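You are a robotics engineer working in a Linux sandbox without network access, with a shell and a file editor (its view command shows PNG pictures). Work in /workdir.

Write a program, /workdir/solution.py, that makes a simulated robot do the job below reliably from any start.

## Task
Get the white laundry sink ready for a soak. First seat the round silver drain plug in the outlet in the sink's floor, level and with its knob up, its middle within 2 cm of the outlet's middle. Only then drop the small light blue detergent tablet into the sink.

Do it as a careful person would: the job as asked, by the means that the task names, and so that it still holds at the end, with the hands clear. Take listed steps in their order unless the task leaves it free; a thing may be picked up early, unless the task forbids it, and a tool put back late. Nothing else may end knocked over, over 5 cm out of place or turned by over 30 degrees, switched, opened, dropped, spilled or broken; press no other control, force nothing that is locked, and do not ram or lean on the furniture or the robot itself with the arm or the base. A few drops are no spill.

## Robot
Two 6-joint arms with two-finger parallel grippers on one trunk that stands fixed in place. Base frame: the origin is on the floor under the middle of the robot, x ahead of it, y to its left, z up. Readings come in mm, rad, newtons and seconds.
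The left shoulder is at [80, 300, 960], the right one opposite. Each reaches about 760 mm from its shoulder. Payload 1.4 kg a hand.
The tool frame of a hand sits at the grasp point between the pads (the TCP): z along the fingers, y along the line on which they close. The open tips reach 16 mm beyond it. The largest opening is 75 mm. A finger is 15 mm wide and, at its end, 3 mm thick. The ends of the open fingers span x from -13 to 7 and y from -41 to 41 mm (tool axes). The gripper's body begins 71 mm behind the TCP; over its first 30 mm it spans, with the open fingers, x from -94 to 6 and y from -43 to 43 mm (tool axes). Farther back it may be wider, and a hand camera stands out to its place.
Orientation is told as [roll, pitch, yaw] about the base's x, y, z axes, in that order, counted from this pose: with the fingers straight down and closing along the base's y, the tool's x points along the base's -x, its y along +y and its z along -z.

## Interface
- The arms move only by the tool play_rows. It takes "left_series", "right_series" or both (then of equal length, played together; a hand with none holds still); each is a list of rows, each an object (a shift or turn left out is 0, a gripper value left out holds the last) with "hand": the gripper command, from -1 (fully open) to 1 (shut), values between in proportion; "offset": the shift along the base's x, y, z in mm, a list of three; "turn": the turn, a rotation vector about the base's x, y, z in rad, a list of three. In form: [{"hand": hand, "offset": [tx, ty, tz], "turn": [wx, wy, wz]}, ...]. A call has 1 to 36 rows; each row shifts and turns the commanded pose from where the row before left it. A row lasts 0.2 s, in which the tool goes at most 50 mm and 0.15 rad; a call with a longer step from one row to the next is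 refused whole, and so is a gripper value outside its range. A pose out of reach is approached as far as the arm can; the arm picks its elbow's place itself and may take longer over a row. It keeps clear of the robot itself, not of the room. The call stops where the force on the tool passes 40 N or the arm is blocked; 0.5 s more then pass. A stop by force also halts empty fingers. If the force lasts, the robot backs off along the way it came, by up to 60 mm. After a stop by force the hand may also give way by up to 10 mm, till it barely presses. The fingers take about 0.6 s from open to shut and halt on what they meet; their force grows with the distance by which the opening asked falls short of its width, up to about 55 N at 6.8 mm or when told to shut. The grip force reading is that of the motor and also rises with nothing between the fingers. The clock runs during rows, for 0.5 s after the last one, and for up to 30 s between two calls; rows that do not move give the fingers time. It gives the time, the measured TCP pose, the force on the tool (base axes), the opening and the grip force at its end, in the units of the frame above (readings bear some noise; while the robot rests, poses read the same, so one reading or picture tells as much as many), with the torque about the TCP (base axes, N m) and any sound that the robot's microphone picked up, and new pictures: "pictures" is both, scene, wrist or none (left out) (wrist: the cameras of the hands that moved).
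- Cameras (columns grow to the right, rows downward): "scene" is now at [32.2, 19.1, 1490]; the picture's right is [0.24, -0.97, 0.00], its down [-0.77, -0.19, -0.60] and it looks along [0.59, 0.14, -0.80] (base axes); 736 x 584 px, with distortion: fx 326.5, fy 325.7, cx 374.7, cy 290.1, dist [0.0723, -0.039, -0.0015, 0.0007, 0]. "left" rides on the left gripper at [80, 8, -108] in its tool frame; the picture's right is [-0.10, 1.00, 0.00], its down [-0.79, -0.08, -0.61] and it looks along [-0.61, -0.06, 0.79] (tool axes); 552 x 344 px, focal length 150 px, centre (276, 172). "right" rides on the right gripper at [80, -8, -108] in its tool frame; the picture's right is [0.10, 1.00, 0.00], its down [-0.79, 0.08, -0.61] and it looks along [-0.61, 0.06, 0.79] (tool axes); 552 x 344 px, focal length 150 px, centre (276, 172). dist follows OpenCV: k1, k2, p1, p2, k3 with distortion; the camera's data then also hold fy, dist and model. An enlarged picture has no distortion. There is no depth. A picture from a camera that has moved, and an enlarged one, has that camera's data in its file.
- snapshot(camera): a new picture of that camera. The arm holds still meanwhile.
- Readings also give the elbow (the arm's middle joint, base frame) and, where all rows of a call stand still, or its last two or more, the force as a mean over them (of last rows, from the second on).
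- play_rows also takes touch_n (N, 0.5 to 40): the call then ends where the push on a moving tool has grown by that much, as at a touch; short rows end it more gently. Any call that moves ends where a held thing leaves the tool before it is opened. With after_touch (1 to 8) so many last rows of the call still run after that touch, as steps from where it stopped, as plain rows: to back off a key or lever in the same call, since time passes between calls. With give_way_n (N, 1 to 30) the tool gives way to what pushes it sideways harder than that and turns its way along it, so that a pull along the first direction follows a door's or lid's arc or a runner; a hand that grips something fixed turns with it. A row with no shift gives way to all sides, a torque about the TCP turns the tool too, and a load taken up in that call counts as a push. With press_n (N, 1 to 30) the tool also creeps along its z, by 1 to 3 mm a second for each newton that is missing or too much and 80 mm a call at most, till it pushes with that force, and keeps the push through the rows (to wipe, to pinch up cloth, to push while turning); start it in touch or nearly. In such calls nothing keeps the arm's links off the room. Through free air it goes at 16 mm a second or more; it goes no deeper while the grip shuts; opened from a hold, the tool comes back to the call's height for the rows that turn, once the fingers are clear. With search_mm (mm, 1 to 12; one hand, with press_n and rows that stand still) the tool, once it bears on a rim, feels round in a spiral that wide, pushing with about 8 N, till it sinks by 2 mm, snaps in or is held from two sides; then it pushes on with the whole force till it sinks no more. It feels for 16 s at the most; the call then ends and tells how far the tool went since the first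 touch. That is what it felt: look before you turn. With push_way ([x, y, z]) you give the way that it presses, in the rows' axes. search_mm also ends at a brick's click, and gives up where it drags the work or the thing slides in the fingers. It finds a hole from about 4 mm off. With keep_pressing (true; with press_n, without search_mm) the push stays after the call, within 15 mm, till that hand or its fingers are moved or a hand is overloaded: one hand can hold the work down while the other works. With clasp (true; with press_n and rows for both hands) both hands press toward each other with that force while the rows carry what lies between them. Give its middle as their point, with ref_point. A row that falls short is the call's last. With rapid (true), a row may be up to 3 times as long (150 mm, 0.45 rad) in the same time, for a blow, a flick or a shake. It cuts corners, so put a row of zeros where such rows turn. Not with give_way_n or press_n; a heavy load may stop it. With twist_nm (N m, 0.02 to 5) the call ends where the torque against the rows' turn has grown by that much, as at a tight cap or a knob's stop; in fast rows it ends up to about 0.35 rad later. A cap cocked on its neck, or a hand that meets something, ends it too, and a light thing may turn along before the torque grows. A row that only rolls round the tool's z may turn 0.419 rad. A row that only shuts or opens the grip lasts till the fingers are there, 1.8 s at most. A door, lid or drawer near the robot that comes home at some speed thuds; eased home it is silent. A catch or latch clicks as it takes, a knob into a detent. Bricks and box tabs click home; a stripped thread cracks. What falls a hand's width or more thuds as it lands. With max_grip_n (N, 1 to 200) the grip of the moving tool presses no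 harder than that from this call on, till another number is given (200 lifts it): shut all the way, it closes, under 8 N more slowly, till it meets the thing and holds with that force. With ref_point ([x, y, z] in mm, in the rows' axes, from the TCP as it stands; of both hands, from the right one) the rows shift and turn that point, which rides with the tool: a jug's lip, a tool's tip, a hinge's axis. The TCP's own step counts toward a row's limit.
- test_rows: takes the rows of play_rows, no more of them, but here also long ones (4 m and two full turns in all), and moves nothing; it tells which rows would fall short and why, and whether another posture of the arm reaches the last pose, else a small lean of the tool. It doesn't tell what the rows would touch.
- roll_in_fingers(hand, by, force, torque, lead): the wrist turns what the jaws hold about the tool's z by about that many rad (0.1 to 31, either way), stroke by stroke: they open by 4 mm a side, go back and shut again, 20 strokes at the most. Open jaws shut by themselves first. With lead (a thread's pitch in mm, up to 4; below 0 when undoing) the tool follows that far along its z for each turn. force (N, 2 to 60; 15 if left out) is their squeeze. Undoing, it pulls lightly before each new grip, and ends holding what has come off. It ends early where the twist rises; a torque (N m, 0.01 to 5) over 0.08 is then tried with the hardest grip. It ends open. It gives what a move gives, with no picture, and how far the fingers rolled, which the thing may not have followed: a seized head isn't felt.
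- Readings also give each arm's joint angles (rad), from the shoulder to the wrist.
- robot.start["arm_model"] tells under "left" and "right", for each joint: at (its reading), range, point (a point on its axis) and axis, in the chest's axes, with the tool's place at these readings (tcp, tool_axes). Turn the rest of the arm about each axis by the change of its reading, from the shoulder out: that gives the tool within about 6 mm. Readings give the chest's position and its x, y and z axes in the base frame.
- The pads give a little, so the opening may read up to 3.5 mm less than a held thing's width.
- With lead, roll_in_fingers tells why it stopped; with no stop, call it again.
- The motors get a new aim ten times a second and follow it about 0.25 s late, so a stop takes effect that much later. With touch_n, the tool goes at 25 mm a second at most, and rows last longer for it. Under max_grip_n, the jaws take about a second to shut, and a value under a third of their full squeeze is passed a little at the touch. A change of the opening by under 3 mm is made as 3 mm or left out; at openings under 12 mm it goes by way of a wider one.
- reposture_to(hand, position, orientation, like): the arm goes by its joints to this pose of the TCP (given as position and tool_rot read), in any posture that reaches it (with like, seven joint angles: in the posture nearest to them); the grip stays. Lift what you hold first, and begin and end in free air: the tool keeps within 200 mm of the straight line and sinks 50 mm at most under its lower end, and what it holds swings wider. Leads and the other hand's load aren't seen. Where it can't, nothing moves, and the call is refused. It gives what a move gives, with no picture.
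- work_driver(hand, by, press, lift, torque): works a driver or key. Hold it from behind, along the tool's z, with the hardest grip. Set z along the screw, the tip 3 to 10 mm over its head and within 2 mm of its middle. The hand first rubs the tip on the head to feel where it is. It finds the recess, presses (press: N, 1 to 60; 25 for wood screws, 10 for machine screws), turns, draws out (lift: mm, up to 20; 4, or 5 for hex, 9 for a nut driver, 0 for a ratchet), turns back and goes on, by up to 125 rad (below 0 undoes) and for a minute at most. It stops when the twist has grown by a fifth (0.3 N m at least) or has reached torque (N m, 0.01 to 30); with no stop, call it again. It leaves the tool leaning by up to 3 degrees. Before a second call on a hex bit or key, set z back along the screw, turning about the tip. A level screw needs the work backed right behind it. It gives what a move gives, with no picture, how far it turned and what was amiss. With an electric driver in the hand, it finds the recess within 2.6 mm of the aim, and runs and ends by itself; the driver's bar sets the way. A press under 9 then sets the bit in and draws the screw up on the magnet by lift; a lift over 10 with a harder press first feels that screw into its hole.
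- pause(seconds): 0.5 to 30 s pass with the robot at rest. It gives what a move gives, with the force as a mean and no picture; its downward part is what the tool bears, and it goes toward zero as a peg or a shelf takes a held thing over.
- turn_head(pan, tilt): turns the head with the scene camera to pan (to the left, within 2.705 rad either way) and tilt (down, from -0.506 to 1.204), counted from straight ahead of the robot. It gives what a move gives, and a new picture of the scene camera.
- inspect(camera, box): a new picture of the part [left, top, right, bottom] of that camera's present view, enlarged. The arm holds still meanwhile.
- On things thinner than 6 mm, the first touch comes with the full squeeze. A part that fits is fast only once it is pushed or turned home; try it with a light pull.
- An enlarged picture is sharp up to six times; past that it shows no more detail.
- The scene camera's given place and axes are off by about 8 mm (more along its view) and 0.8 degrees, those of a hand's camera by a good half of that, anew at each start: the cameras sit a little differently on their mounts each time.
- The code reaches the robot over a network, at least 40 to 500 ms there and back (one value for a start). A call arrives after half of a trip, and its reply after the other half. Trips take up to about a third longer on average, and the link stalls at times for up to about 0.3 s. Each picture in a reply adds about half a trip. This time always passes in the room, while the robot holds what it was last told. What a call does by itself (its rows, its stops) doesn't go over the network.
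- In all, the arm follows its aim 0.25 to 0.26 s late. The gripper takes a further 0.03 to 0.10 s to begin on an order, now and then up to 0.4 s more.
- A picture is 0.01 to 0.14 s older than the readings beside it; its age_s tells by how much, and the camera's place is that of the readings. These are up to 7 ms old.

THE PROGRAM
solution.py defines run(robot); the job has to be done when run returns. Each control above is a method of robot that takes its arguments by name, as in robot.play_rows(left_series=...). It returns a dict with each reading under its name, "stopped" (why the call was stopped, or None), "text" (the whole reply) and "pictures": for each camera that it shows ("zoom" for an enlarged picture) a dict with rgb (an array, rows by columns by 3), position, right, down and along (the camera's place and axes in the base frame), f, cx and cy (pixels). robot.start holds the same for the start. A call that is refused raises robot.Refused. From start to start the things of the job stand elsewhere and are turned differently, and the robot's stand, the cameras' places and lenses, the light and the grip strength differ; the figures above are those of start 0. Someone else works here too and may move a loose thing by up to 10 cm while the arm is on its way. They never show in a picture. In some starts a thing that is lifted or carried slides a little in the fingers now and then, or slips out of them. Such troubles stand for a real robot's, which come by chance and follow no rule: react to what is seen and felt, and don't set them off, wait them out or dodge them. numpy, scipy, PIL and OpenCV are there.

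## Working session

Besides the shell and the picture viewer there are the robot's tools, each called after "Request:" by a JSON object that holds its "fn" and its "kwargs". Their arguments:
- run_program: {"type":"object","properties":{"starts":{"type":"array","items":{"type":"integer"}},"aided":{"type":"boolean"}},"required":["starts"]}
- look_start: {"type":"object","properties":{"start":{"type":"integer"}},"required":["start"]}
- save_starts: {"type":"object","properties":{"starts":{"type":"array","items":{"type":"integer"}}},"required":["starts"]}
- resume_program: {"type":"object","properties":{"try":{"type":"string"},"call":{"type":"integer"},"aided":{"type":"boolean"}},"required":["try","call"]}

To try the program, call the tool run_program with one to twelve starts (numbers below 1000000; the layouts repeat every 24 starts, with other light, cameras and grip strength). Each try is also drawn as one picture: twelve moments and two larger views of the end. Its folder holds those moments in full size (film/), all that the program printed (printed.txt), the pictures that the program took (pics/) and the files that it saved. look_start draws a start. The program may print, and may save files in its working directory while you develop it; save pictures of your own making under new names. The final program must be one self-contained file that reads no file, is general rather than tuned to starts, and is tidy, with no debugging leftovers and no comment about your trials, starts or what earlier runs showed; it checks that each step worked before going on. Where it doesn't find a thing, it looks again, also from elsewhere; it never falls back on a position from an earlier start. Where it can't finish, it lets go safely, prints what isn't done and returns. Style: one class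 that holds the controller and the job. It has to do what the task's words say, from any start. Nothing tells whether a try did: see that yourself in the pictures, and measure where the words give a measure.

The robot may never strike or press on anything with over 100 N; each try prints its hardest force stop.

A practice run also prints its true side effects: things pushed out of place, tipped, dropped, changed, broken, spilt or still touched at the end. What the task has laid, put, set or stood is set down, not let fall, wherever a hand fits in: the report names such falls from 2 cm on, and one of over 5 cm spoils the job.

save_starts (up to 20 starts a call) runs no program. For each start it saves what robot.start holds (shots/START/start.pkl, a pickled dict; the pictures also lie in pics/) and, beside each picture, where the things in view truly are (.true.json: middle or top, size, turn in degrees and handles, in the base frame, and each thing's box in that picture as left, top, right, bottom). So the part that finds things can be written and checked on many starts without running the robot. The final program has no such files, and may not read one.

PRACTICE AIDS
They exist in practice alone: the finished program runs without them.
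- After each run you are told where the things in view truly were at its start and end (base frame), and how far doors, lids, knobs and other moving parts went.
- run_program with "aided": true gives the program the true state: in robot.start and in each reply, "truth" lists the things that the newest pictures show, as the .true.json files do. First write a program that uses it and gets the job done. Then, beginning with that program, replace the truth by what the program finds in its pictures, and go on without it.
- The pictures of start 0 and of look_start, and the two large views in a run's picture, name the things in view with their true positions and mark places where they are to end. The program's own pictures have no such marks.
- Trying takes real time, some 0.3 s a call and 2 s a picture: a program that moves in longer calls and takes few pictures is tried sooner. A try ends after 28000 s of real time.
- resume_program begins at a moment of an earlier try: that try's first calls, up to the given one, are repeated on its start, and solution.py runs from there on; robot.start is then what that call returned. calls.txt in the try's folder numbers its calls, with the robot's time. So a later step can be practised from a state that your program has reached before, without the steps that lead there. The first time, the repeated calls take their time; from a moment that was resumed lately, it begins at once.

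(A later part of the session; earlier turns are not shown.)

View /workdir/pics/l0.png

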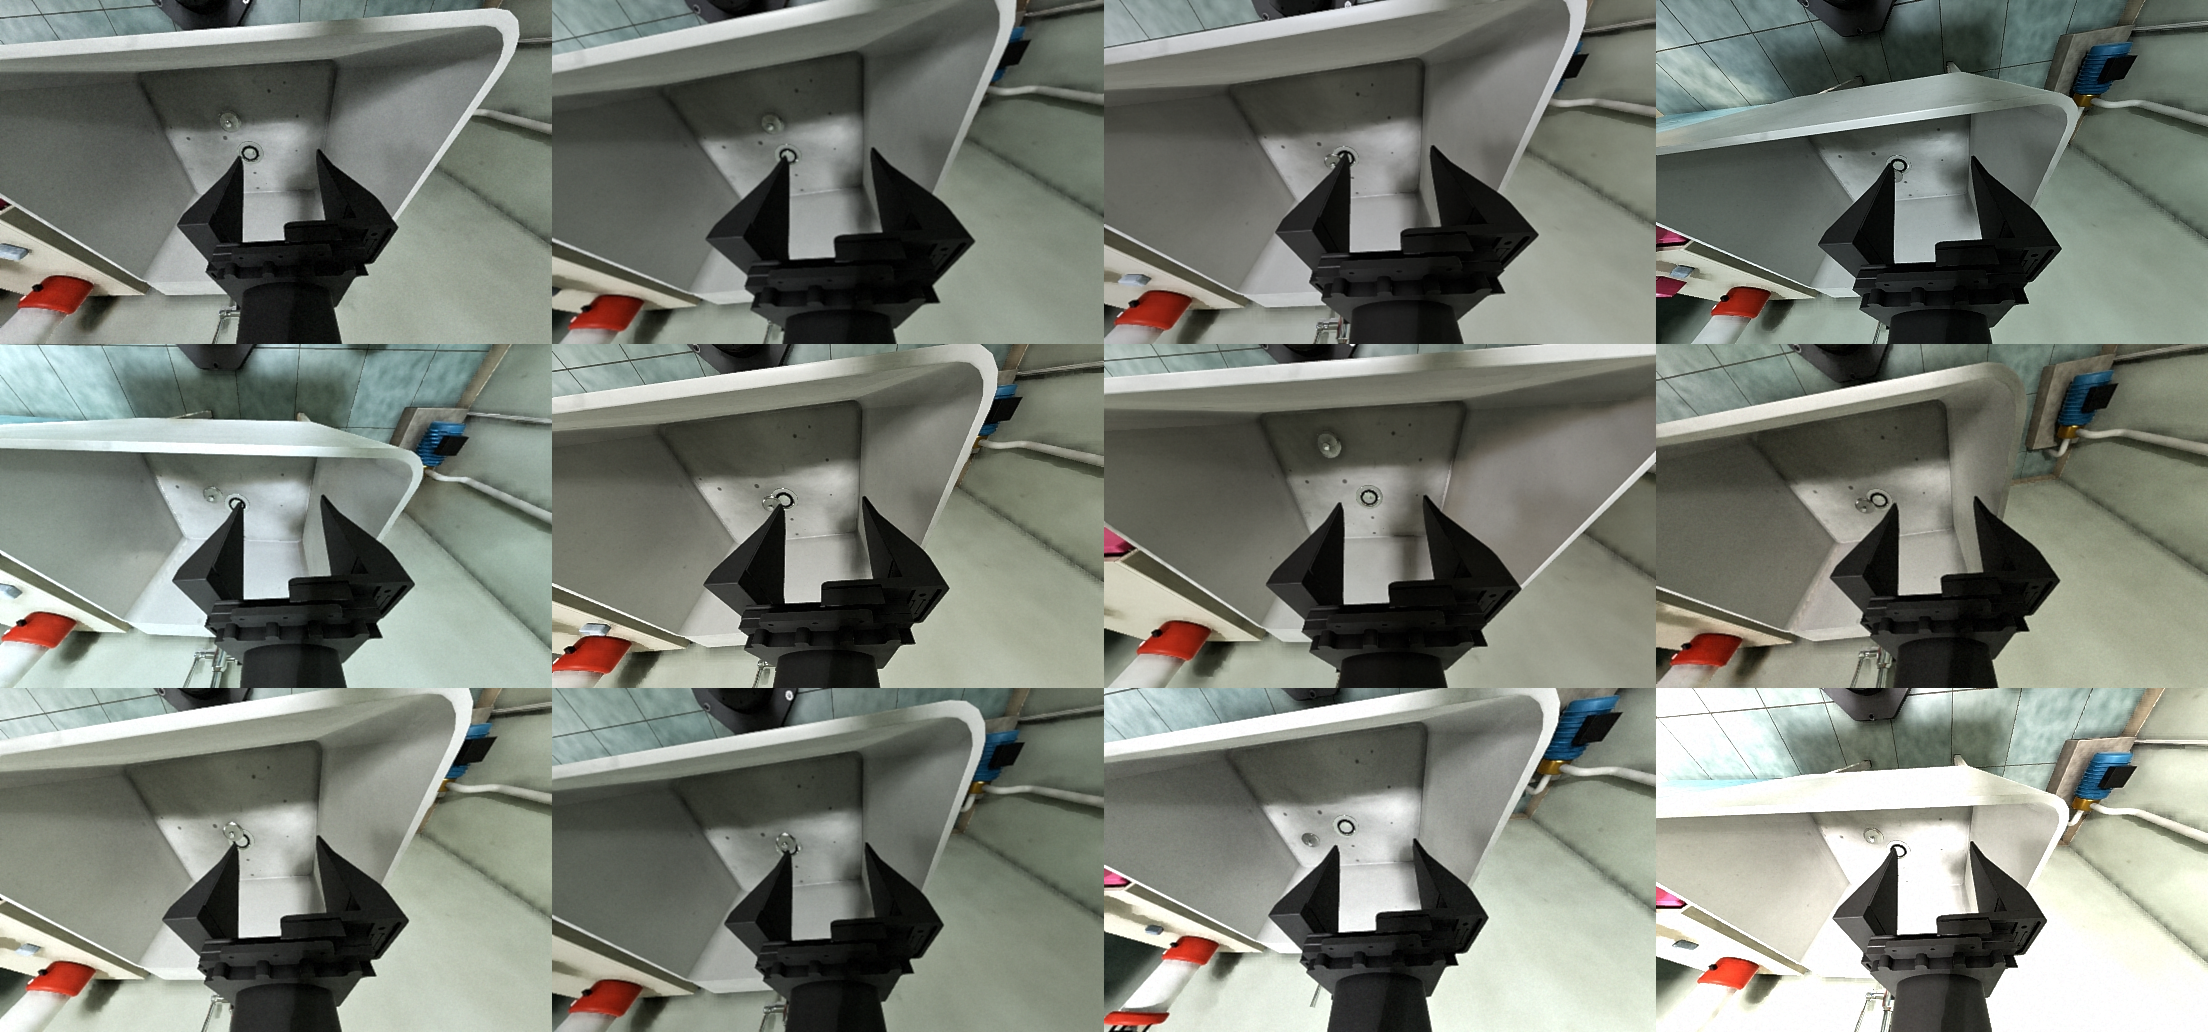

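View /workdir/pics/m1.png

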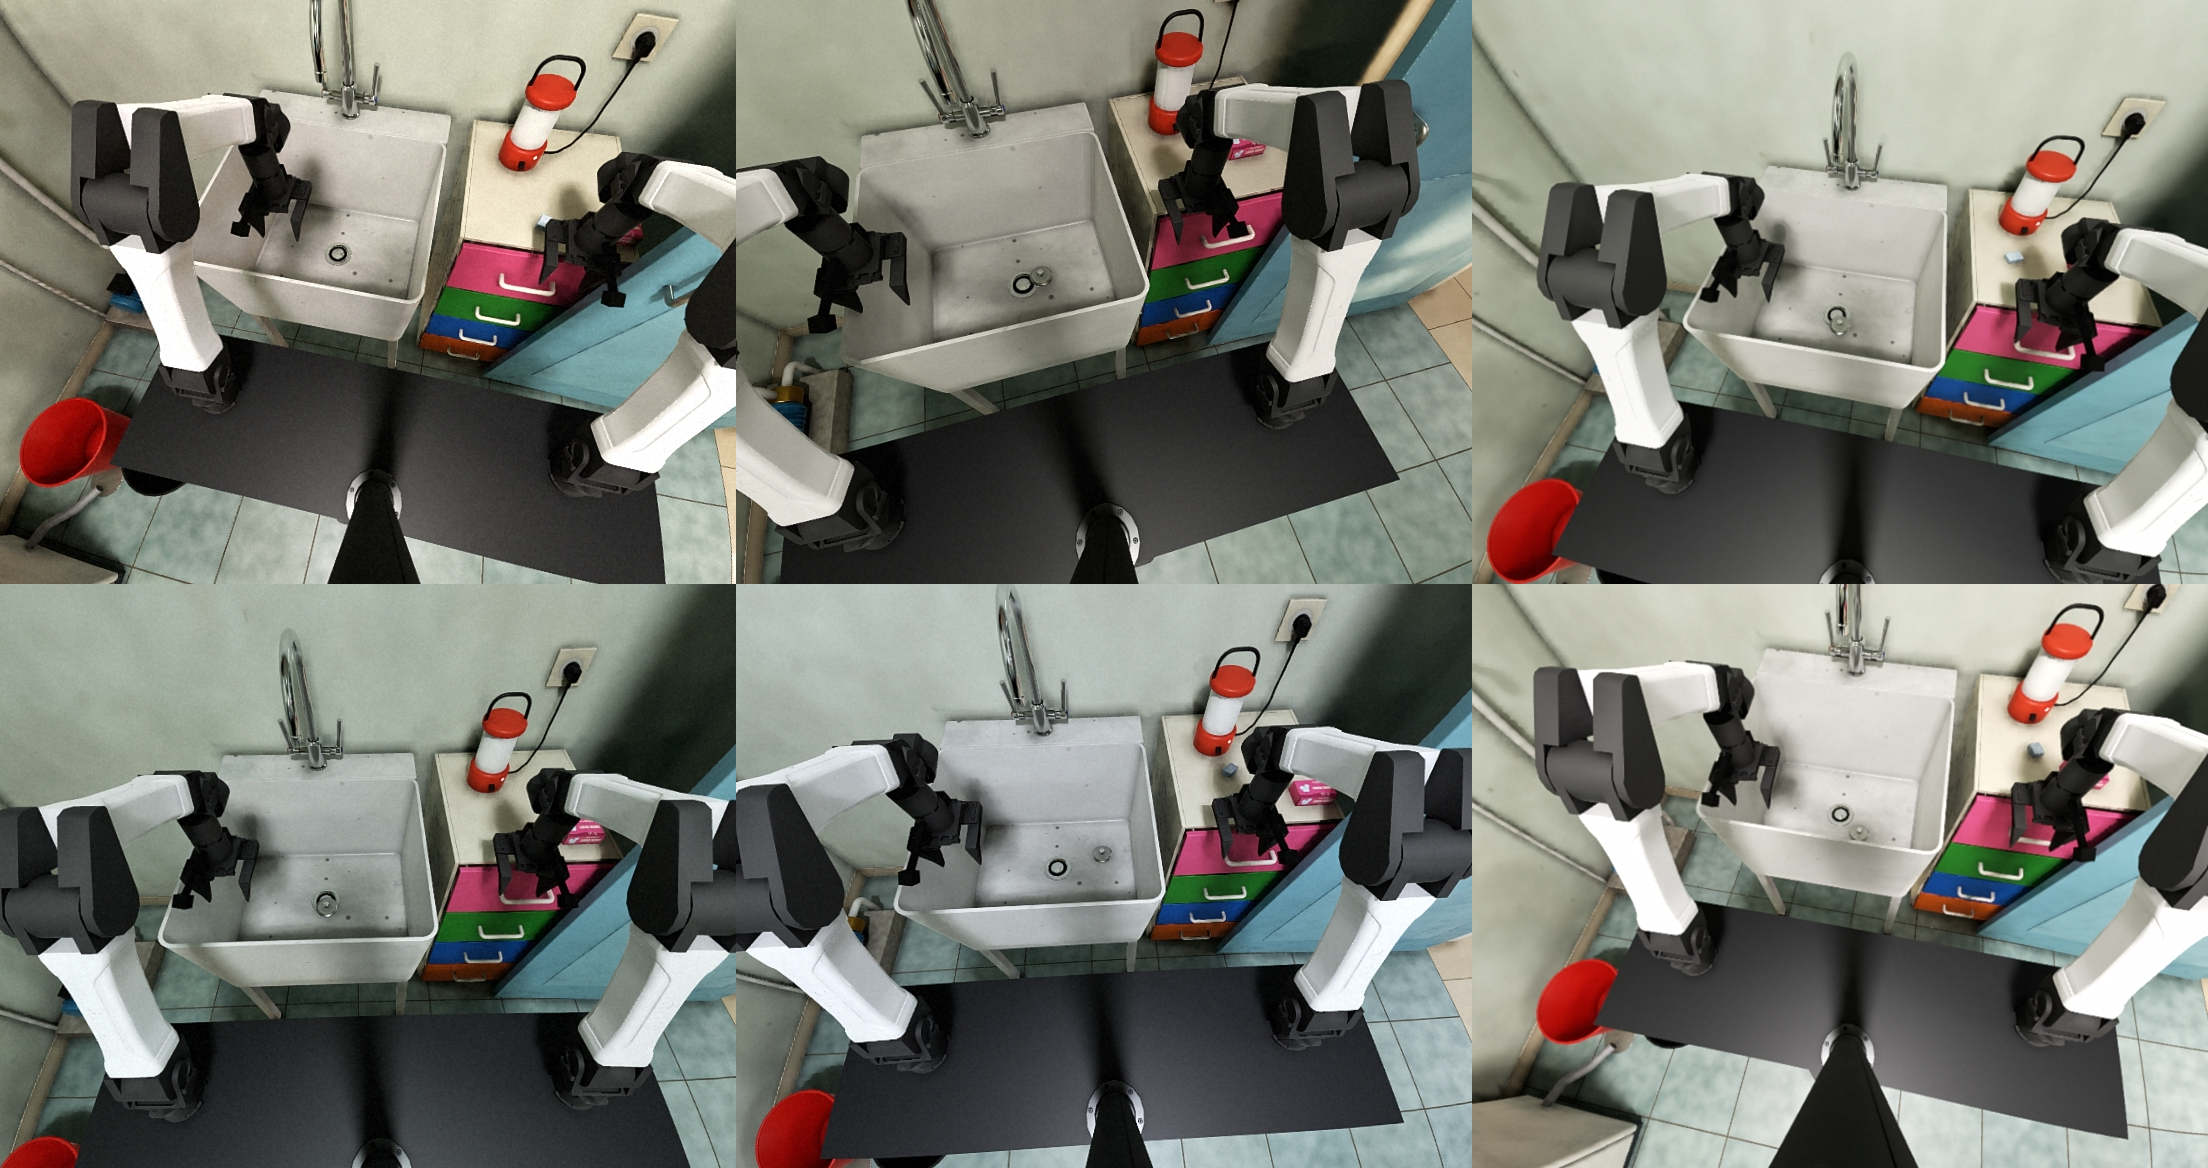

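```bash
cd /workdir; cat > solution.py <<'E'
import numpy as np, pickle
def run(robot):
    print([a for a in dir(robot) if not a.startswith('_')])
    log=[]
    def z(cam,box):
        r=robot.inspect(camera=cam,box=box)
        p=r['pictures']['zoom']
        print(cam,box,{k:(v if k!='rgb' else v.shape) for k,v in p.items()}, r.get('t'))
        log.append(r)
        return r
    r=z('scene',[320,295,420,375]); print(r['text']); print(r.keys())
    z('scene',[220,170,380,330])
    z('scene',[490,255,570,320])
    z('left',[195,95,295,175])
    z('left',[0,0,552,344])
    z('scene',[520,220,700,400])
    r=robot.play_rows(left_series=[{'offset':[10,-25,0]}]*5+[{'offset':[0,0,-30]}]*6,pictures='both'); print(r['text']); log.append(r)
    z('left',[190,60,370,200])
    r=robot.test_rows(left_series=[{'offset':[200,0,-130]}]); print(r)
    r=robot.play_rows(left_series=[{'hand':1}]*5,pictures='wrist'); print(r['text']); log.append(r)
    z('left',[230,120,330,200])
    r=robot.play_rows(left_series=[{'offset':[0,0,40],'hand':-1}]*8,pictures='both'); print(r['text']); log.append(r)
    pickle.dump(log,open('log.pkl','wb'))
E
```

```text
(no output)
```

Request:
{"fn": "run_program", "kwargs": {"starts": [0], "aided": true}}

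```text
start 0: the program ran to its end; ended at 8 s after 12 calls; force stops 0; side effects: none; picture: runs/003_start0/film.png
truly, at the start (base frame, mm): plug middle [463.0, 156.0, 563.0], turned 155.0 degrees; laundry sink plug hole top [575.0, 200.0, 550.0], turned -90.0 degrees; detergent tablet middle [581.0, -209.0, 868.0], turned 44.0 degrees; laundry sink inside top [545.0, 200.0, 550.0], turned -90.0 degrees; bath soap box middle [560.0, -453.0, 875.0], turned -90.0 degrees; pink tower drawer middle [597.0, -330.0, 729.0], slid to 0.0 (shut 0.0, open 281.0); bath soap box middle [610.0, -328.0, 681.0], turned -88.0 degrees; bath soap box middle [612.0, -231.0, 681.0], turned -91.0 degrees; lantern switch middle [705.0, -260.0, 889.0], turned to -0.0 degrees (shut 0.0, open 50.0); bath soap box middle [676.0, -327.0, 681.0], turned -90.0 degrees; bath soap box middle [678.0, -231.0, 681.0], turned -88.0 degrees; emergency lantern middle [760.0, -260.0, 980.0], turned -90.0 degrees; green tower drawer middle [597.0, -330.0, 521.0], slid to 0.0 (shut 0.0, open 281.0); emergency lantern cord middle [833.0, -396.0, 928.0]
truly, at the end (base frame, mm): plug middle [463.0, 156.0, 563.0], turned 155.0 degrees; laundry sink plug hole top [575.0, 200.0, 550.0], turned -90.0 degrees; detergent tablet middle [581.0, -209.0, 868.0], turned 44.0 degrees; laundry sink inside top [545.0, 200.0, 550.0], turned -90.0 degrees; bath soap box middle [560.0, -453.0, 875.0], turned -90.0 degrees; pink tower drawer middle [597.0, -330.0, 729.0], slid to 0.0 (shut 0.0, open 281.0); bath soap box middle [546.0, -424.0, 681.0], turned -92.0 degrees; bath soap box middle [610.0, -328.0, 681.0], turned -88.0 degrees; bath soap box middle [612.0, -231.0, 681.0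], turned -91.0 degrees; lantern switch middle [705.0, -260.0, 889.0], turned to -0.0 degrees (shut 0.0, open 50.0); bath soap box middle [676.0, -327.0, 681.0], turned -90.0 degrees; bath soap box middle [678.0, -231.0, 681.0], turned -88.0 degrees; tap spout middle [769.0, 200.0, 1130.0], turned to 0.0 degrees (shut 0.0, open 60.0); emergency lantern middle [760.0, -260.0, 980.0], turned -90.0 degrees; cold tap middle [847.0, 136.0, 931.0], turned to 0.0 degrees (shut 0.0, open 85.0); hot tap middle [847.0, 264.0, 931.0], turned to 0.0 degrees (shut 0.0, open 85.0)
truly, parts that move: pink tower drawer slides from 0 (shut) to 281 (open) mm: 0 at the start, 0 to 0 on the way, 0 at the end; lantern switch turns from 0 (shut) to 50 (open) degrees: -0 at the start, -0 to -0 on the way, -0 at the end; green tower drawer slides from 0 (shut) to 281 (open) mm: 0 at the start, 0 to 0 on the way, 0 at the end; tap spout turns from 0 (shut) to 60 (open) degrees: 0 at the start, 0 to 0 on the way, 0 at the end; cold tap turns from 0 (shut) to 85 (open) degrees: 0 at the start, 0 to 0 on the way, 0 at the end; hot tap turns from 0 (shut) to 85 (open) degrees: 0 at the start, 0 to 0 on the way, 0 at the end
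0.0, 1100.0]}, {'name': 'green tower drawer', 'centre': [597.0, -330.0, 521.0], 'handles': [[442.0, -330.0, 547.0]], 'moves': 'slides', 'axis': [-1.0, 0.0, 0.0], 'now': 0.0, 'shut_open': [0.0, 281.0]}, {'name': 'emergency lantern cord', 'centre': [833.0, -396.0, 928.0], 'corners': [[868.0, -430.0, 1036.0], [770.0, -310.0, 880.0], [770.0, -310.0, 880.0], [868.0, -430.0, 1036.0]], 'top_z': 1050.0}], 'pictures': {}}
t: 5.8
left_position: [450.4, 175.9, 710.9]
left_tool_rot: [0.0, -0.012, -0.002]
left_wrist_force: [-1.6, 0.9, 0.4]
left_mean force: [-1.38, 0.43, 1.57]
left_torque: [-0.01, 0.05, -0.02]
left_opening: 0.0
left_grasp_force: 42.8
left_joint angles: [0.279, 1.016, 0.0, 1.419, 0.695, 1.573, 0.278]
left_elbow: [294.9, 233.0, 1099.0]
right_position: [397.6, -299.9, 884.6]
right_tool_rot: [-0.007, -0.003, 0.009]
right_wrist_force: [0.5, -0.1, -1.0]
right_mean force: [0.11, 0.03, 0.17]
right_torque: [0.01, 0.01, -0.01]
right_opening: 75.0
right_grasp_force: 0.2
right_joint angles: [0.005, 0.466, 0.0, 1.628, 1.042, 1.578, -0.003]
right_elbow: [199.1, -299.2, 1195.7]
left joints allow a turn about the tool's z of: [2.443, -1.745]
chest position: [-0.2, 0.0, 960.0]
chest axes: [[1.0, 0.0, 0.0], [0.0, 1.0, 0.0], [0.0, 0.0, 1.0]]
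head pan, tilt: [0.241, 0.923]
left [230, 120, 330, 200] {'position': array([369.5, 184.2, 817.3]), 'right': array([1.012e-01, 9.949e-01, 8.000e-04]), 'down': array([ 0.7791, -0.0798,  0.6217]), 'along': array([ 0.6187, -0.0623, -0.7832]), 'f': 645.3, 'cx': 258.8, 'cy': 223.6, 'age_s': 0.045, 'rgb': (344, 552, 3)} None
t: 8.0
left_position: [449.3, 176.7, 966.2]
left_tool_rot: [0.002, -0.014, -0.002]
left_wrist_force: [-1.9, 0.1, -1.3]
left_torque: [-0.02, -0.01, -0.02]
left_opening: 75.0
left_grasp_force: 0.1
left_joint angles: [0.279, 0.756, 0.0, 0.836, 1.536, 1.576, 0.278]
left_elbow: [253.0, 244.8, 1151.9]
left hand out of reach, approached as far as the arm can: row 7 (row 7: joint 4 at its end (1 is at the shoulder); short by 25.0 mm and 0.0 rad)
right_position: [397.6, -299.9, 884.6]
right_tool_rot: [-0.007, -0.003, 0.009]
right_wrist_force: [1.0, 0.4, -0.2]
right_torque: [-0.02, 0.03, 0.0]
right_opening: 75.0
right_grasp_force: 0.0
right_joint angles: [0.003, 0.466, 0.0, 1.628, 1.042, 1.578, -0.003]
right_elbow: [199.1, -299.2, 1195.7]
left joints allow a turn about the tool's z of: [2.443, -1.745]
chest position: [-0.2, 0.0, 960.0]
chest axes: [[1.0, 0.0, 0.0], [0.0, 1.0, 0.0], [0.0, 0.0, 1.0]]
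head pan, tilt: [0.241, 0.923]
```

```bash
cd /workdir/runs/003_start0; ls . pics film; cat calls.txt; cut -c1-400 printed.txt | head -70
```

```text
.:
calls.txt
film
film.png
log.pkl
pics
printed.txt
solution.py

film:
00_0s.png
01_0s.png
02_3s.png
03_3s.png
04_3s.png
05_3s.png
06_8s.png
07_8s.png
08_8s.png
09_8s.png
10_8s.png
11_8s.png

pics:
000_left.json
000_left.png
000_right.json
000_right.png
000_scene.json
000_scene.png
001_zoom.json
001_zoom.png
002_zoom.json
002_zoom.png
003_zoom.json
003_zoom.png
004_zoom.json
004_zoom.png
005_zoom.json
005_zoom.png
006_zoom.json
006_zoom.png
007_left.json
007_left.png
007_scene.json
007_scene.png
008_zoom.json
008_zoom.png
010_left.json
010_left.png
011_zoom.json
011_zoom.png
012_left.json
012_left.png
012_scene.json
012_scene.png
1 0.1 s inspect
2 0.2 s inspect
3 0.3 s inspect
4 0.4 s inspect
5 0.5 s inspect
6 0.6 s inspect
7 3.4 s play_rows
8 3.6 s inspect
9 3.9 s test_rows
10 5.8 s play_rows
11 5.9 s inspect
12 8.0 s play_rows
['Refused', 'start']
scene [320, 295, 420, 375] {'position': array([  32.2,   19.1, 1490. ]), 'right': array([ 0.2378, -0.9713,  0.    ]), 'down': array([-0.7744, -0.1896, -0.6037]), 'along': array([ 0.5864,  0.1435, -0.7972]), 'f': 2382.2, 'cx': 402.1, 'cy': -36.2, 'age_s': 0.027, 'rgb': (582, 736, 3)} None
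7.30 times; it has an f, cx and cy of its own
dict_keys(['stopped', 'text', '7.30 times; it has an f, cx and cy of its own', 'truth', 'pictures'])
scene [220, 170, 380, 330] {'position': array([  32.2,   19.1, 1490. ]), 'right': array([ 0.2378, -0.9713,  0.    ]), 'down': array([-0.7744, -0.1896, -0.6037]), 'along': array([ 0.5864,  0.1435, -0.7972]), 'f': 1195.0, 'cx': 637.5, 'cy': 435.9, 'age_s': 0.046, 'rgb': (582, 736, 3)} None
scene [490, 255, 570, 320] {'position': array([  32.2,   19.1, 1490. ]), 'right': array([ 0.2378, -0.9713,  0.    ]), 'down': array([-0.7744, -0.1896, -0.6037]), 'along': array([ 0.5864,  0.1435, -0.7972]), 'f': 2945.8, 'cx': -1009.9, 'cy': 313.8, 'age_s': 0.046, 'rgb': (582, 736, 3)} None
left [195, 95, 295, 175] {'position': array([318. , 309.1, 993.1]), 'right': array([0.1013, 0.9949, 0.0067]), 'down': array([ 0.7837, -0.084 ,  0.6154]), 'along': array([ 0.6128, -0.0571, -0.7882]), 'f': 645.3, 'cx': 409.3, 'cy': 331.1, 'age_s': 0.043, 'rgb': (344, 552, 3)} None
left [0, 0, 552, 344] {'position': array([318. , 309.1, 993.1]), 'right': array([0.1013, 0.9949, 0.0067]), 'down': array([ 0.7837, -0.084 ,  0.6154]), 'along': array([ 0.6128, -0.0571, -0.7882]), 'f': 150.1, 'cx': 276.0, 'cy': 172.0, 'age_s': 0.032, 'rgb': (344, 552, 3)} None
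scene [520, 220, 700, 400] {'position': array([  32.2,   19.1, 1490. ]), 'right': array([ 0.2378, -0.9713,  0.    ]), 'down': array([-0.7744, -0.1896, -0.6037]), 'along': array([ 0.5864,  0.1435, -0.7972]), 'f': 1071.8, 'cx': -382.4, 'cy': 226.6, 'age_s': 0.055, 'rgb': (582, 736, 3)} None
t: 3.4
left_position: [451.3, 175.9, 711.9]
left_tool_rot: [-0.002, -0.016, -0.002]
left_wrist_force: [-3.3, 0.8, 3.3]
left_torque: [0.01, 0.09, 0.0]
left_opening: 75.0
left_grasp_force: 0.1
left_joint angles: [0.279, 1.014, 0.0, 1.419, 0.695, 1.574, 0.276]
left_elbow: [295.0, 233.0, 1100.2]
right_position: [397.6, -299.9, 884.6]
right_tool_rot: [-0.007, -0.003, 0.009]
right_wrist_force: [0.3, -0.1, 0.6]
right_torque: [-0.01, 0.04, -0.01]
right_opening: 75.0
right_grasp_force: 0.1
right_joint angles: [0.005, 0.466, 0.0, 1.628, 1.042, 1.578, -0.003]
right_elbow: [199.1, -299.2, 1195.7]
left joints allow a turn about the tool's z of: [2.443, -1.745]
chest position: [-0.2, 0.0, 960.0]
chest axes: [[1.0, 0.0, 0.0], [0.0, 1.0, 0.0], [0.0, 0.0, 1.0]]
head pan, tilt: [0.241, 0.923]
left [190, 60, 370, 200] {'position': array([369.7, 183.6, 818. ]), 'right': array([1.028e-01, 9.947e-01, 3.000e-04]), 'down': array([ 0.7774, -0.0805,  0.6239]), 'along': array([ 0.6206, -0.0639, -0.7815]), 'f': 368.8, 'cx': 266.2, 'cy': 275.2, 'age_s': 0.048, 'rgb': (344, 552, 3)} None
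{'stopped': None, 'text': "left hand would fall short: row 1 (row 1: the arm can't take that pose from this posture; short by 137.0 mm and 0.0 rad; no clear posture reaches the last pose from here)", 'left hand would fall short': "row 1 (row 1: the arm can't take that pose from this posture; short by 137.0 mm and 0.0 rad; no clear posture reaches the last pose from here)", 'truth': [{'name': 'plug
t: 5.8
left_position: [450.4, 175.9, 710.9]
left_tool_rot: [0.0, -0.012, -0.002]
left_wrist_force: [-1.6, 0.9, 0.4]
left_mean force: [-1.38, 0.43, 1.57]
left_torque: [-0.01, 0.05, -0.02]
left_opening: 0.0
left_grasp_force: 42.8
left_joint angles: [0.279, 1.016, 0.0, 1.419, 0.695, 1.573, 0.278]
left_elbow: [294.9, 233.0, 1099.0]
right_position: [397.6, -299.9, 884.6]
right_tool_rot: [-0.007, -0.003, 0.009]
right_wrist_force: [0.5, -0.1, -1.0]
right_mean force: [0.11, 0.03, 0.17]
right_torque: [0.01, 0.01, -0.01]
right_opening: 75.0
right_grasp_force: 0.2
right_joint angles: [0.005, 0.466, 0.0, 1.628, 1.042, 1.578, -0.003]
right_elbow: [199.1, -299.2, 1195.7]
left joints allow a turn about the tool's z of: [2.443, -1.745]
chest position: [-0.2, 0.0, 960.0]
chest axes: [[1.0, 0.0, 0.0], [0.0, 1.0, 0.0], [0.0, 0.0, 1.0]]
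head pan, tilt: [0.241, 0.923]
left [230, 120, 330, 200] {'position': array([369.5, 184.2, 817.3]), 'right': array([1.012e-01, 9.949e-01, 8.000e-04]), 'down': array([ 0.7791, -0.0798,  0.6217]), 'along': array([ 0.6187, -0.0623, -0.7832]), 'f': 645.3, 'cx': 258.8, 'cy': 223.6, 'age_s': 0.045, 'rgb': (344, 552, 3)} None
t: 8.0
left_position: [449.3, 176.7, 966.2]
left_tool_rot: [0.002, -0.014, -0.002]
left_wrist_force: [-1.9, 0.1, -1.3]
left_torque: [-0.02, -0.01, -0.02]
left_opening: 75.0
left_grasp_force: 0.1
left_joint angles: [0.279, 0.756, 0.0, 0.836, 1.536, 1.576, 0.278]
left_elbow: [253.0, 244.8, 1151.9]
left hand out of reach, approached as far as the arm can: row 7 (row 7: joint 4 at its end (1 is at the shoulder); short by 25.0 mm and 0.0 rad)
right_position: [397.6, -299.9, 884.6]
right_tool_rot: [-0.007, -0.003, 0.009]
right_wrist_force: [1.0, 0.4, -0.2]
right_torque: [-0.02, 0.03, 0.0]
```

```bash
cd /workdir; cat > mont.py <<'E'
import sys
from PIL import Image, ImageDraw
def mont(files,out,cols=3,w=None):
    ims=[Image.open(f).convert('RGB') for f in files]
    if w: ims=[i.resize((w,int(i.height*w/i.width))) for i in ims]
    W=max(i.width for i in ims);H=max(i.height for i in ims)
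    rows=(len(ims)+cols-1)//cols
    m=Image.new('RGB',(W*cols,H*rows))
    for k,(i,f) in enumerate(zip(ims,files)):
        ImageDraw.Draw(i).text((3,3),'/'.join(f.split('/')[-3::2]),fill=(255,255,0))
        m.paste(i,((k%cols)*W,(k//cols)*H))
    m.save(out)
if __name__=='__main__':
    mont(sys.argv[4:],sys.argv[1],int(sys.argv[2]),int(sys.argv[3]))
E
python3 mont.py pics/a.png 3 0 runs/003_start0/pics/*zoom*.png
```

```text
(no output)
```

View /workdir/pics/a.png

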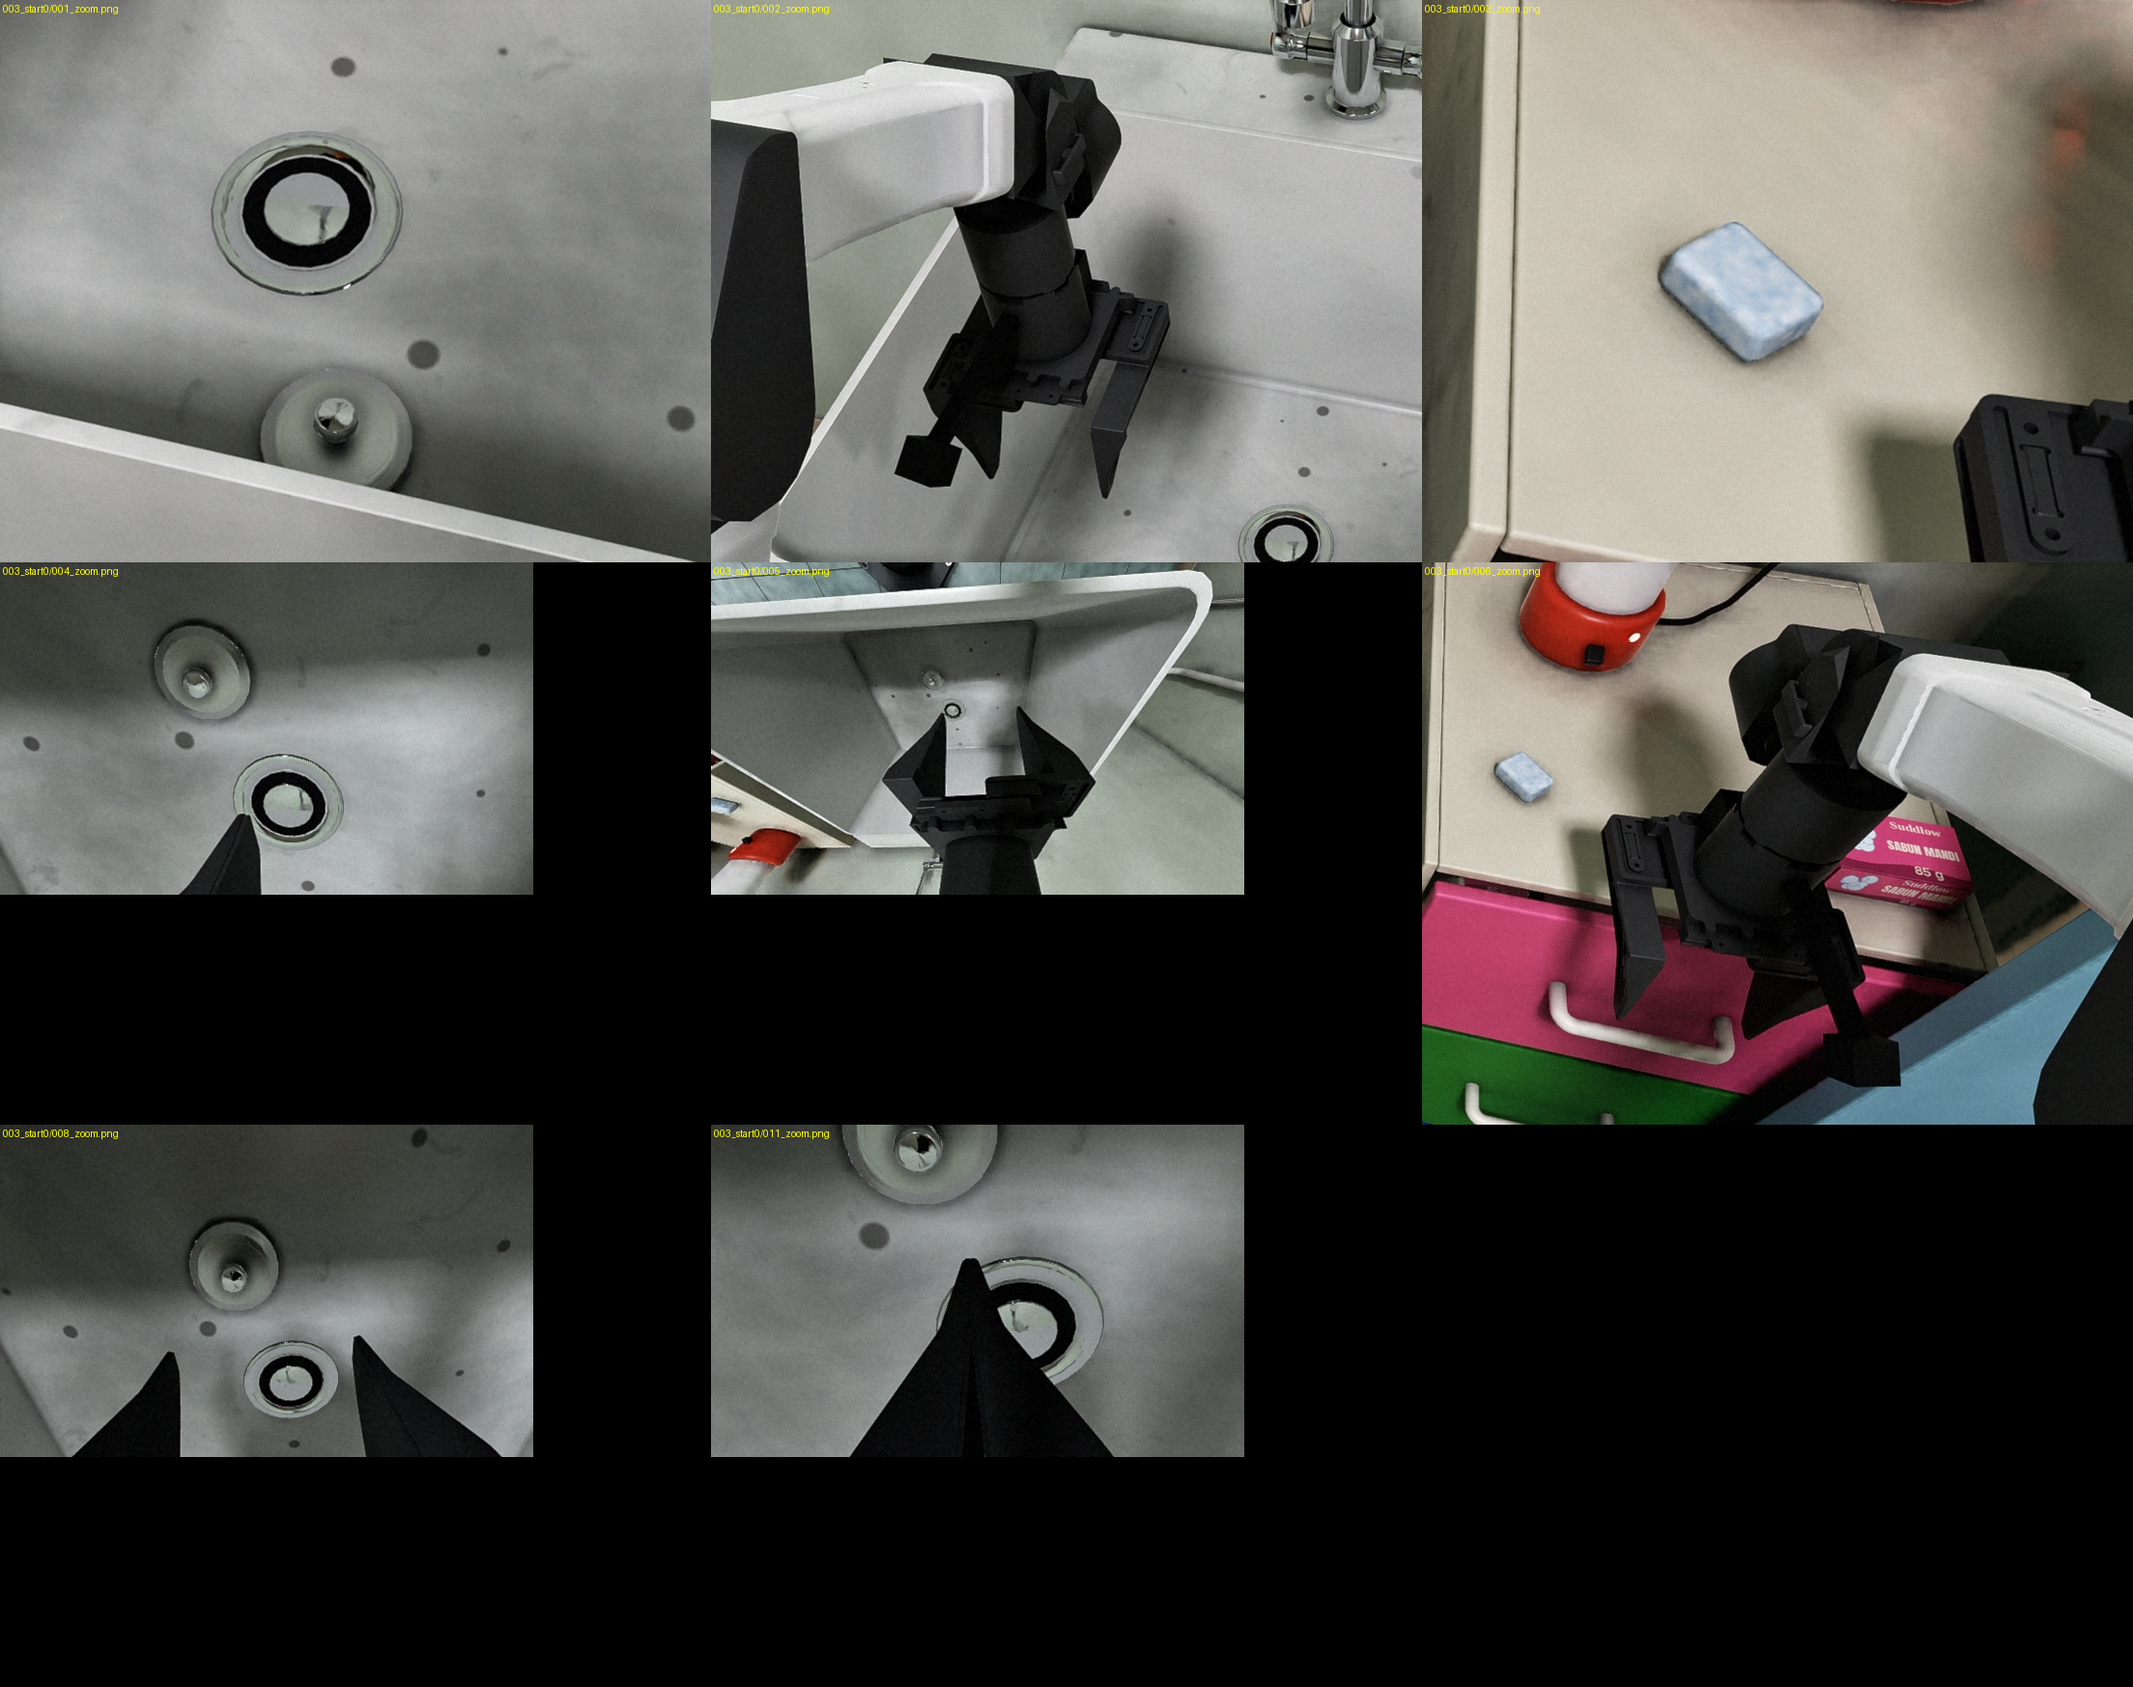

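```bash
cd /workdir; cat > lib.py <<'E'
import numpy as np, cv2, pickle, json
from scipy.spatial.transform import Rotation as Rot
def load(s):
    d=pickle.load(open(f'shots/{s}/start.pkl','rb'))
    th={}
    for c in ['scene','left','right']:
        for t in json.load(open(f'shots/{s}/pics/000_{c}.true.json'))['things']:
            n=t['name']
            if n=='bath soap box' and t['centre'][2]<800: continue
            th.setdefault(n,t)
    return d,th
def proj(p,X):
    X=np.asarray(X,float)-p['position']
    z=X@p['along']; x=X@p['right']/z; y=X@p['down']/z
    if 'dist' in p:
        k1,k2,p1,p2,k3=p['dist']; r2=x*x+y*y; g=1+k1*r2+k2*r2**2+k3*r2**3
        x,y=x*g+2*p1*x*y+p2*(r2+2*x*x), y*g+p1*(r2+2*y*y)+2*p2*x*y
    return np.stack([p['f']*x+p['cx'],p.get('fy',p['f'])*y+p['cy']],-1)
def rectify(p,c,z,half,res):
    xs=np.arange(half[0],-half[0],-res); ys=np.arange(half[1],-half[1],-res)
    X=np.stack(np.broadcast_arrays(c[0]+xs[:,None],c[1]+ys[None,:],z),-1)
    uv=proj(p,X).astype(np.float32)-0.5
    return cv2.remap(p['rgb'],uv[...,0],uv[...,1],cv2.INTER_LINEAR)
E
cat > t1.py <<'E'
from lib import *
for s in range(24):
    d,th=load(s); c=np.array(th['laundry sink inside']['top'])
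    o=lambda n:(np.array(th[n]['centre'])-c)[:2].tolist() if n in th else None
    print(s,c[:2],'plug',o('plug'),'tab',o('detergent tablet'),'soap',o('bath soap box'),th.get('bath soap box',{}).get('yaw'),'lant',o('emergency lantern'),'drawer',o('pink tower drawer'))
outs=[]
for z in (850,550):
    acc=[]
    for s in range(40):
        d,th=load(s); c=th['laundry sink inside']['top']
        acc.append(rectify(d['pictures']['scene'],(c[0]+30,c[1]-230),z,(350,560),1.0))
    outs.append(np.median(acc,0).astype(np.uint8))
im=outs[0].copy()
for dx in range(-300,351,100):
    y=int(350+30-dx); cv2.line(im,(0,y),(1120,y),(255,255,0),1); cv2.putText(im,str(dx),(0,y),0,.4,(255,0,0))
for dy in range(-700,301,100):
    x=int(560-230-dy); cv2.line(im,(x,0),(x,700),(255,255,0),1); cv2.putText(im,str(dy),(x,12),0,.4,(255,0,0))
cv2.imwrite('pics/a.png',im[...,::-1])
E
python3 t1.py
```

```text
0 [545. 200.] plug [-82.0, -44.0] tab [36.0, -409.0] soap [15.0, -653.0] -90.0 lant [215.0, -460.0] drawer [52.0, -530.0]
1 [545. 150.] plug [-84.0, -13.0] tab [96.0, -512.0] soap [54.0, -600.0] -90.0 lant [215.0, -460.0] drawer [52.0, -530.0]
2 [545. 150.] plug [41.0, -43.0] tab [93.0, -409.0] soap [15.0, -652.0] -90.0 lant [215.0, -460.0] drawer [52.0, -530.0]
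3 [595. 150.] plug [76.0, -31.0] tab [23.0, -436.0] soap [88.0, -600.0] -90.0 lant [215.0, -460.0] drawer [52.0, -530.0]
4 [595. 150.] plug [-7.0, -77.0] tab [38.0, -391.0] soap [15.0, -680.0] -90.0 lant [215.0, -460.0] drawer [52.0, -530.0]
5 [545. 150.] plug [42.0, -46.0] tab [114.0, -374.0] soap [49.0, -600.0] -90.0 lant [215.0, -460.0] drawer [52.0, -530.0]
6 [545. 250.] plug [-139.0, -95.0] tab [12.0, -520.0] soap [15.0, -668.0] -90.0 lant [215.0, -460.0] drawer [52.0, -530.0]
7 [545. 100.] plug [45.0, -56.0] tab None soap [77.0, -600.0] -90.0 lant [215.0, -460.0] drawer [52.0, -530.0]
8 [545. 150.] plug [-6.0, -18.0] tab [83.0, -435.0] soap None None lant [215.0, -460.0] drawer [52.0, -530.0]
9 [545. 150.] plug [6.0, -4.0] tab None soap [15.0, -637.0] -90.0 lant [215.0, -460.0] drawer [52.0, -530.0]
10 [545. 150.] plug [75.0, -149.0] tab [110.0, -486.0] soap [15.0, -658.0] -90.0 lant [215.0, -460.0] drawer [52.0, -530.0]
11 [595. 150.] plug [-34.0, -75.0] tab [78.0, -476.0] soap [15.0, -573.0] -90.0 lant [215.0, -460.0] drawer [52.0, -530.0]
12 [545. 150.] plug [-63.0, -38.0] tab [110.0, -431.0] soap [50.0, -600.0] -90.0 lant [215.0, -460.0] drawer [52.0, -530.0]
13 [545. 150.] plug [-48.0, -79.0] tab [-32.0, -428.0] soap [-27.0, -600.0] -90.0 lant [215.0, -460.0] drawer [52.0, -530.0]
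14 [545. 100.] plug [-60.0, -136.0] tab [-34.0, -406.0] soap [-20.0, -600.0] -90.0 lant [215.0, -460.0] drawer [52.0, -530.0]
15 [545. 200.] plug [85.0, -148.0] tab [-9.0, -442.0] soap [-20.0, -600.0] -90.0 lant [215.0, -460.0] drawer [52.0, -530.0]
16 [545. 150.] plug [42.0, -197.0] tab [-12.0, -376.0] soap [15.0, -565.0] -90.0 lant [215.0, -460.0] drawer [52.0, -530.0]
17 [595. 150.] plug [-93.0, -57.0] tab [78.0, -408.0] soap [15.0, -632.0] -90.0 lant [215.0, -460.0] drawer [52.0, -530.0]
18 [545. 150.] plug [62.0, -93.0] tab [53.0, -393.0] soap [15.0, -630.0] -90.0 lant [215.0, -460.0] drawer [52.0, -530.0]
19 [545. 200.] plug [31.0, -38.0] tab [113.0, -419.0] soap [15.0, -636.0] -90.0 lant [215.0, -460.0] drawer [52.0, -530.0]
20 [595. 100.] plug [-76.0, 32.0] tab [11.0, -400.0] soap [15.0, -660.0] -90.0 lant [215.0, -460.0] drawer [52.0, -530.0]
21 [545. 150.] plug [-9.0, -78.0] tab [109.0, -448.0] soap [86.0, -600.0] -90.0 lant [215.0, -460.0] drawer [52.0, -530.0]
22 [545. 150.] plug [-140.0, -211.0] tab [-13.0, -382.0] soap [15.0, -654.0] -90.0 lant [215.0, -460.0] drawer [52.0, -530.0]
23 [595. 200.] plug [-42.0, -44.0] tab [6.0, -458.0] soap [15.0, -568.0] -90.0 lant [215.0, -460.0] drawer [52.0, -530.0]
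```

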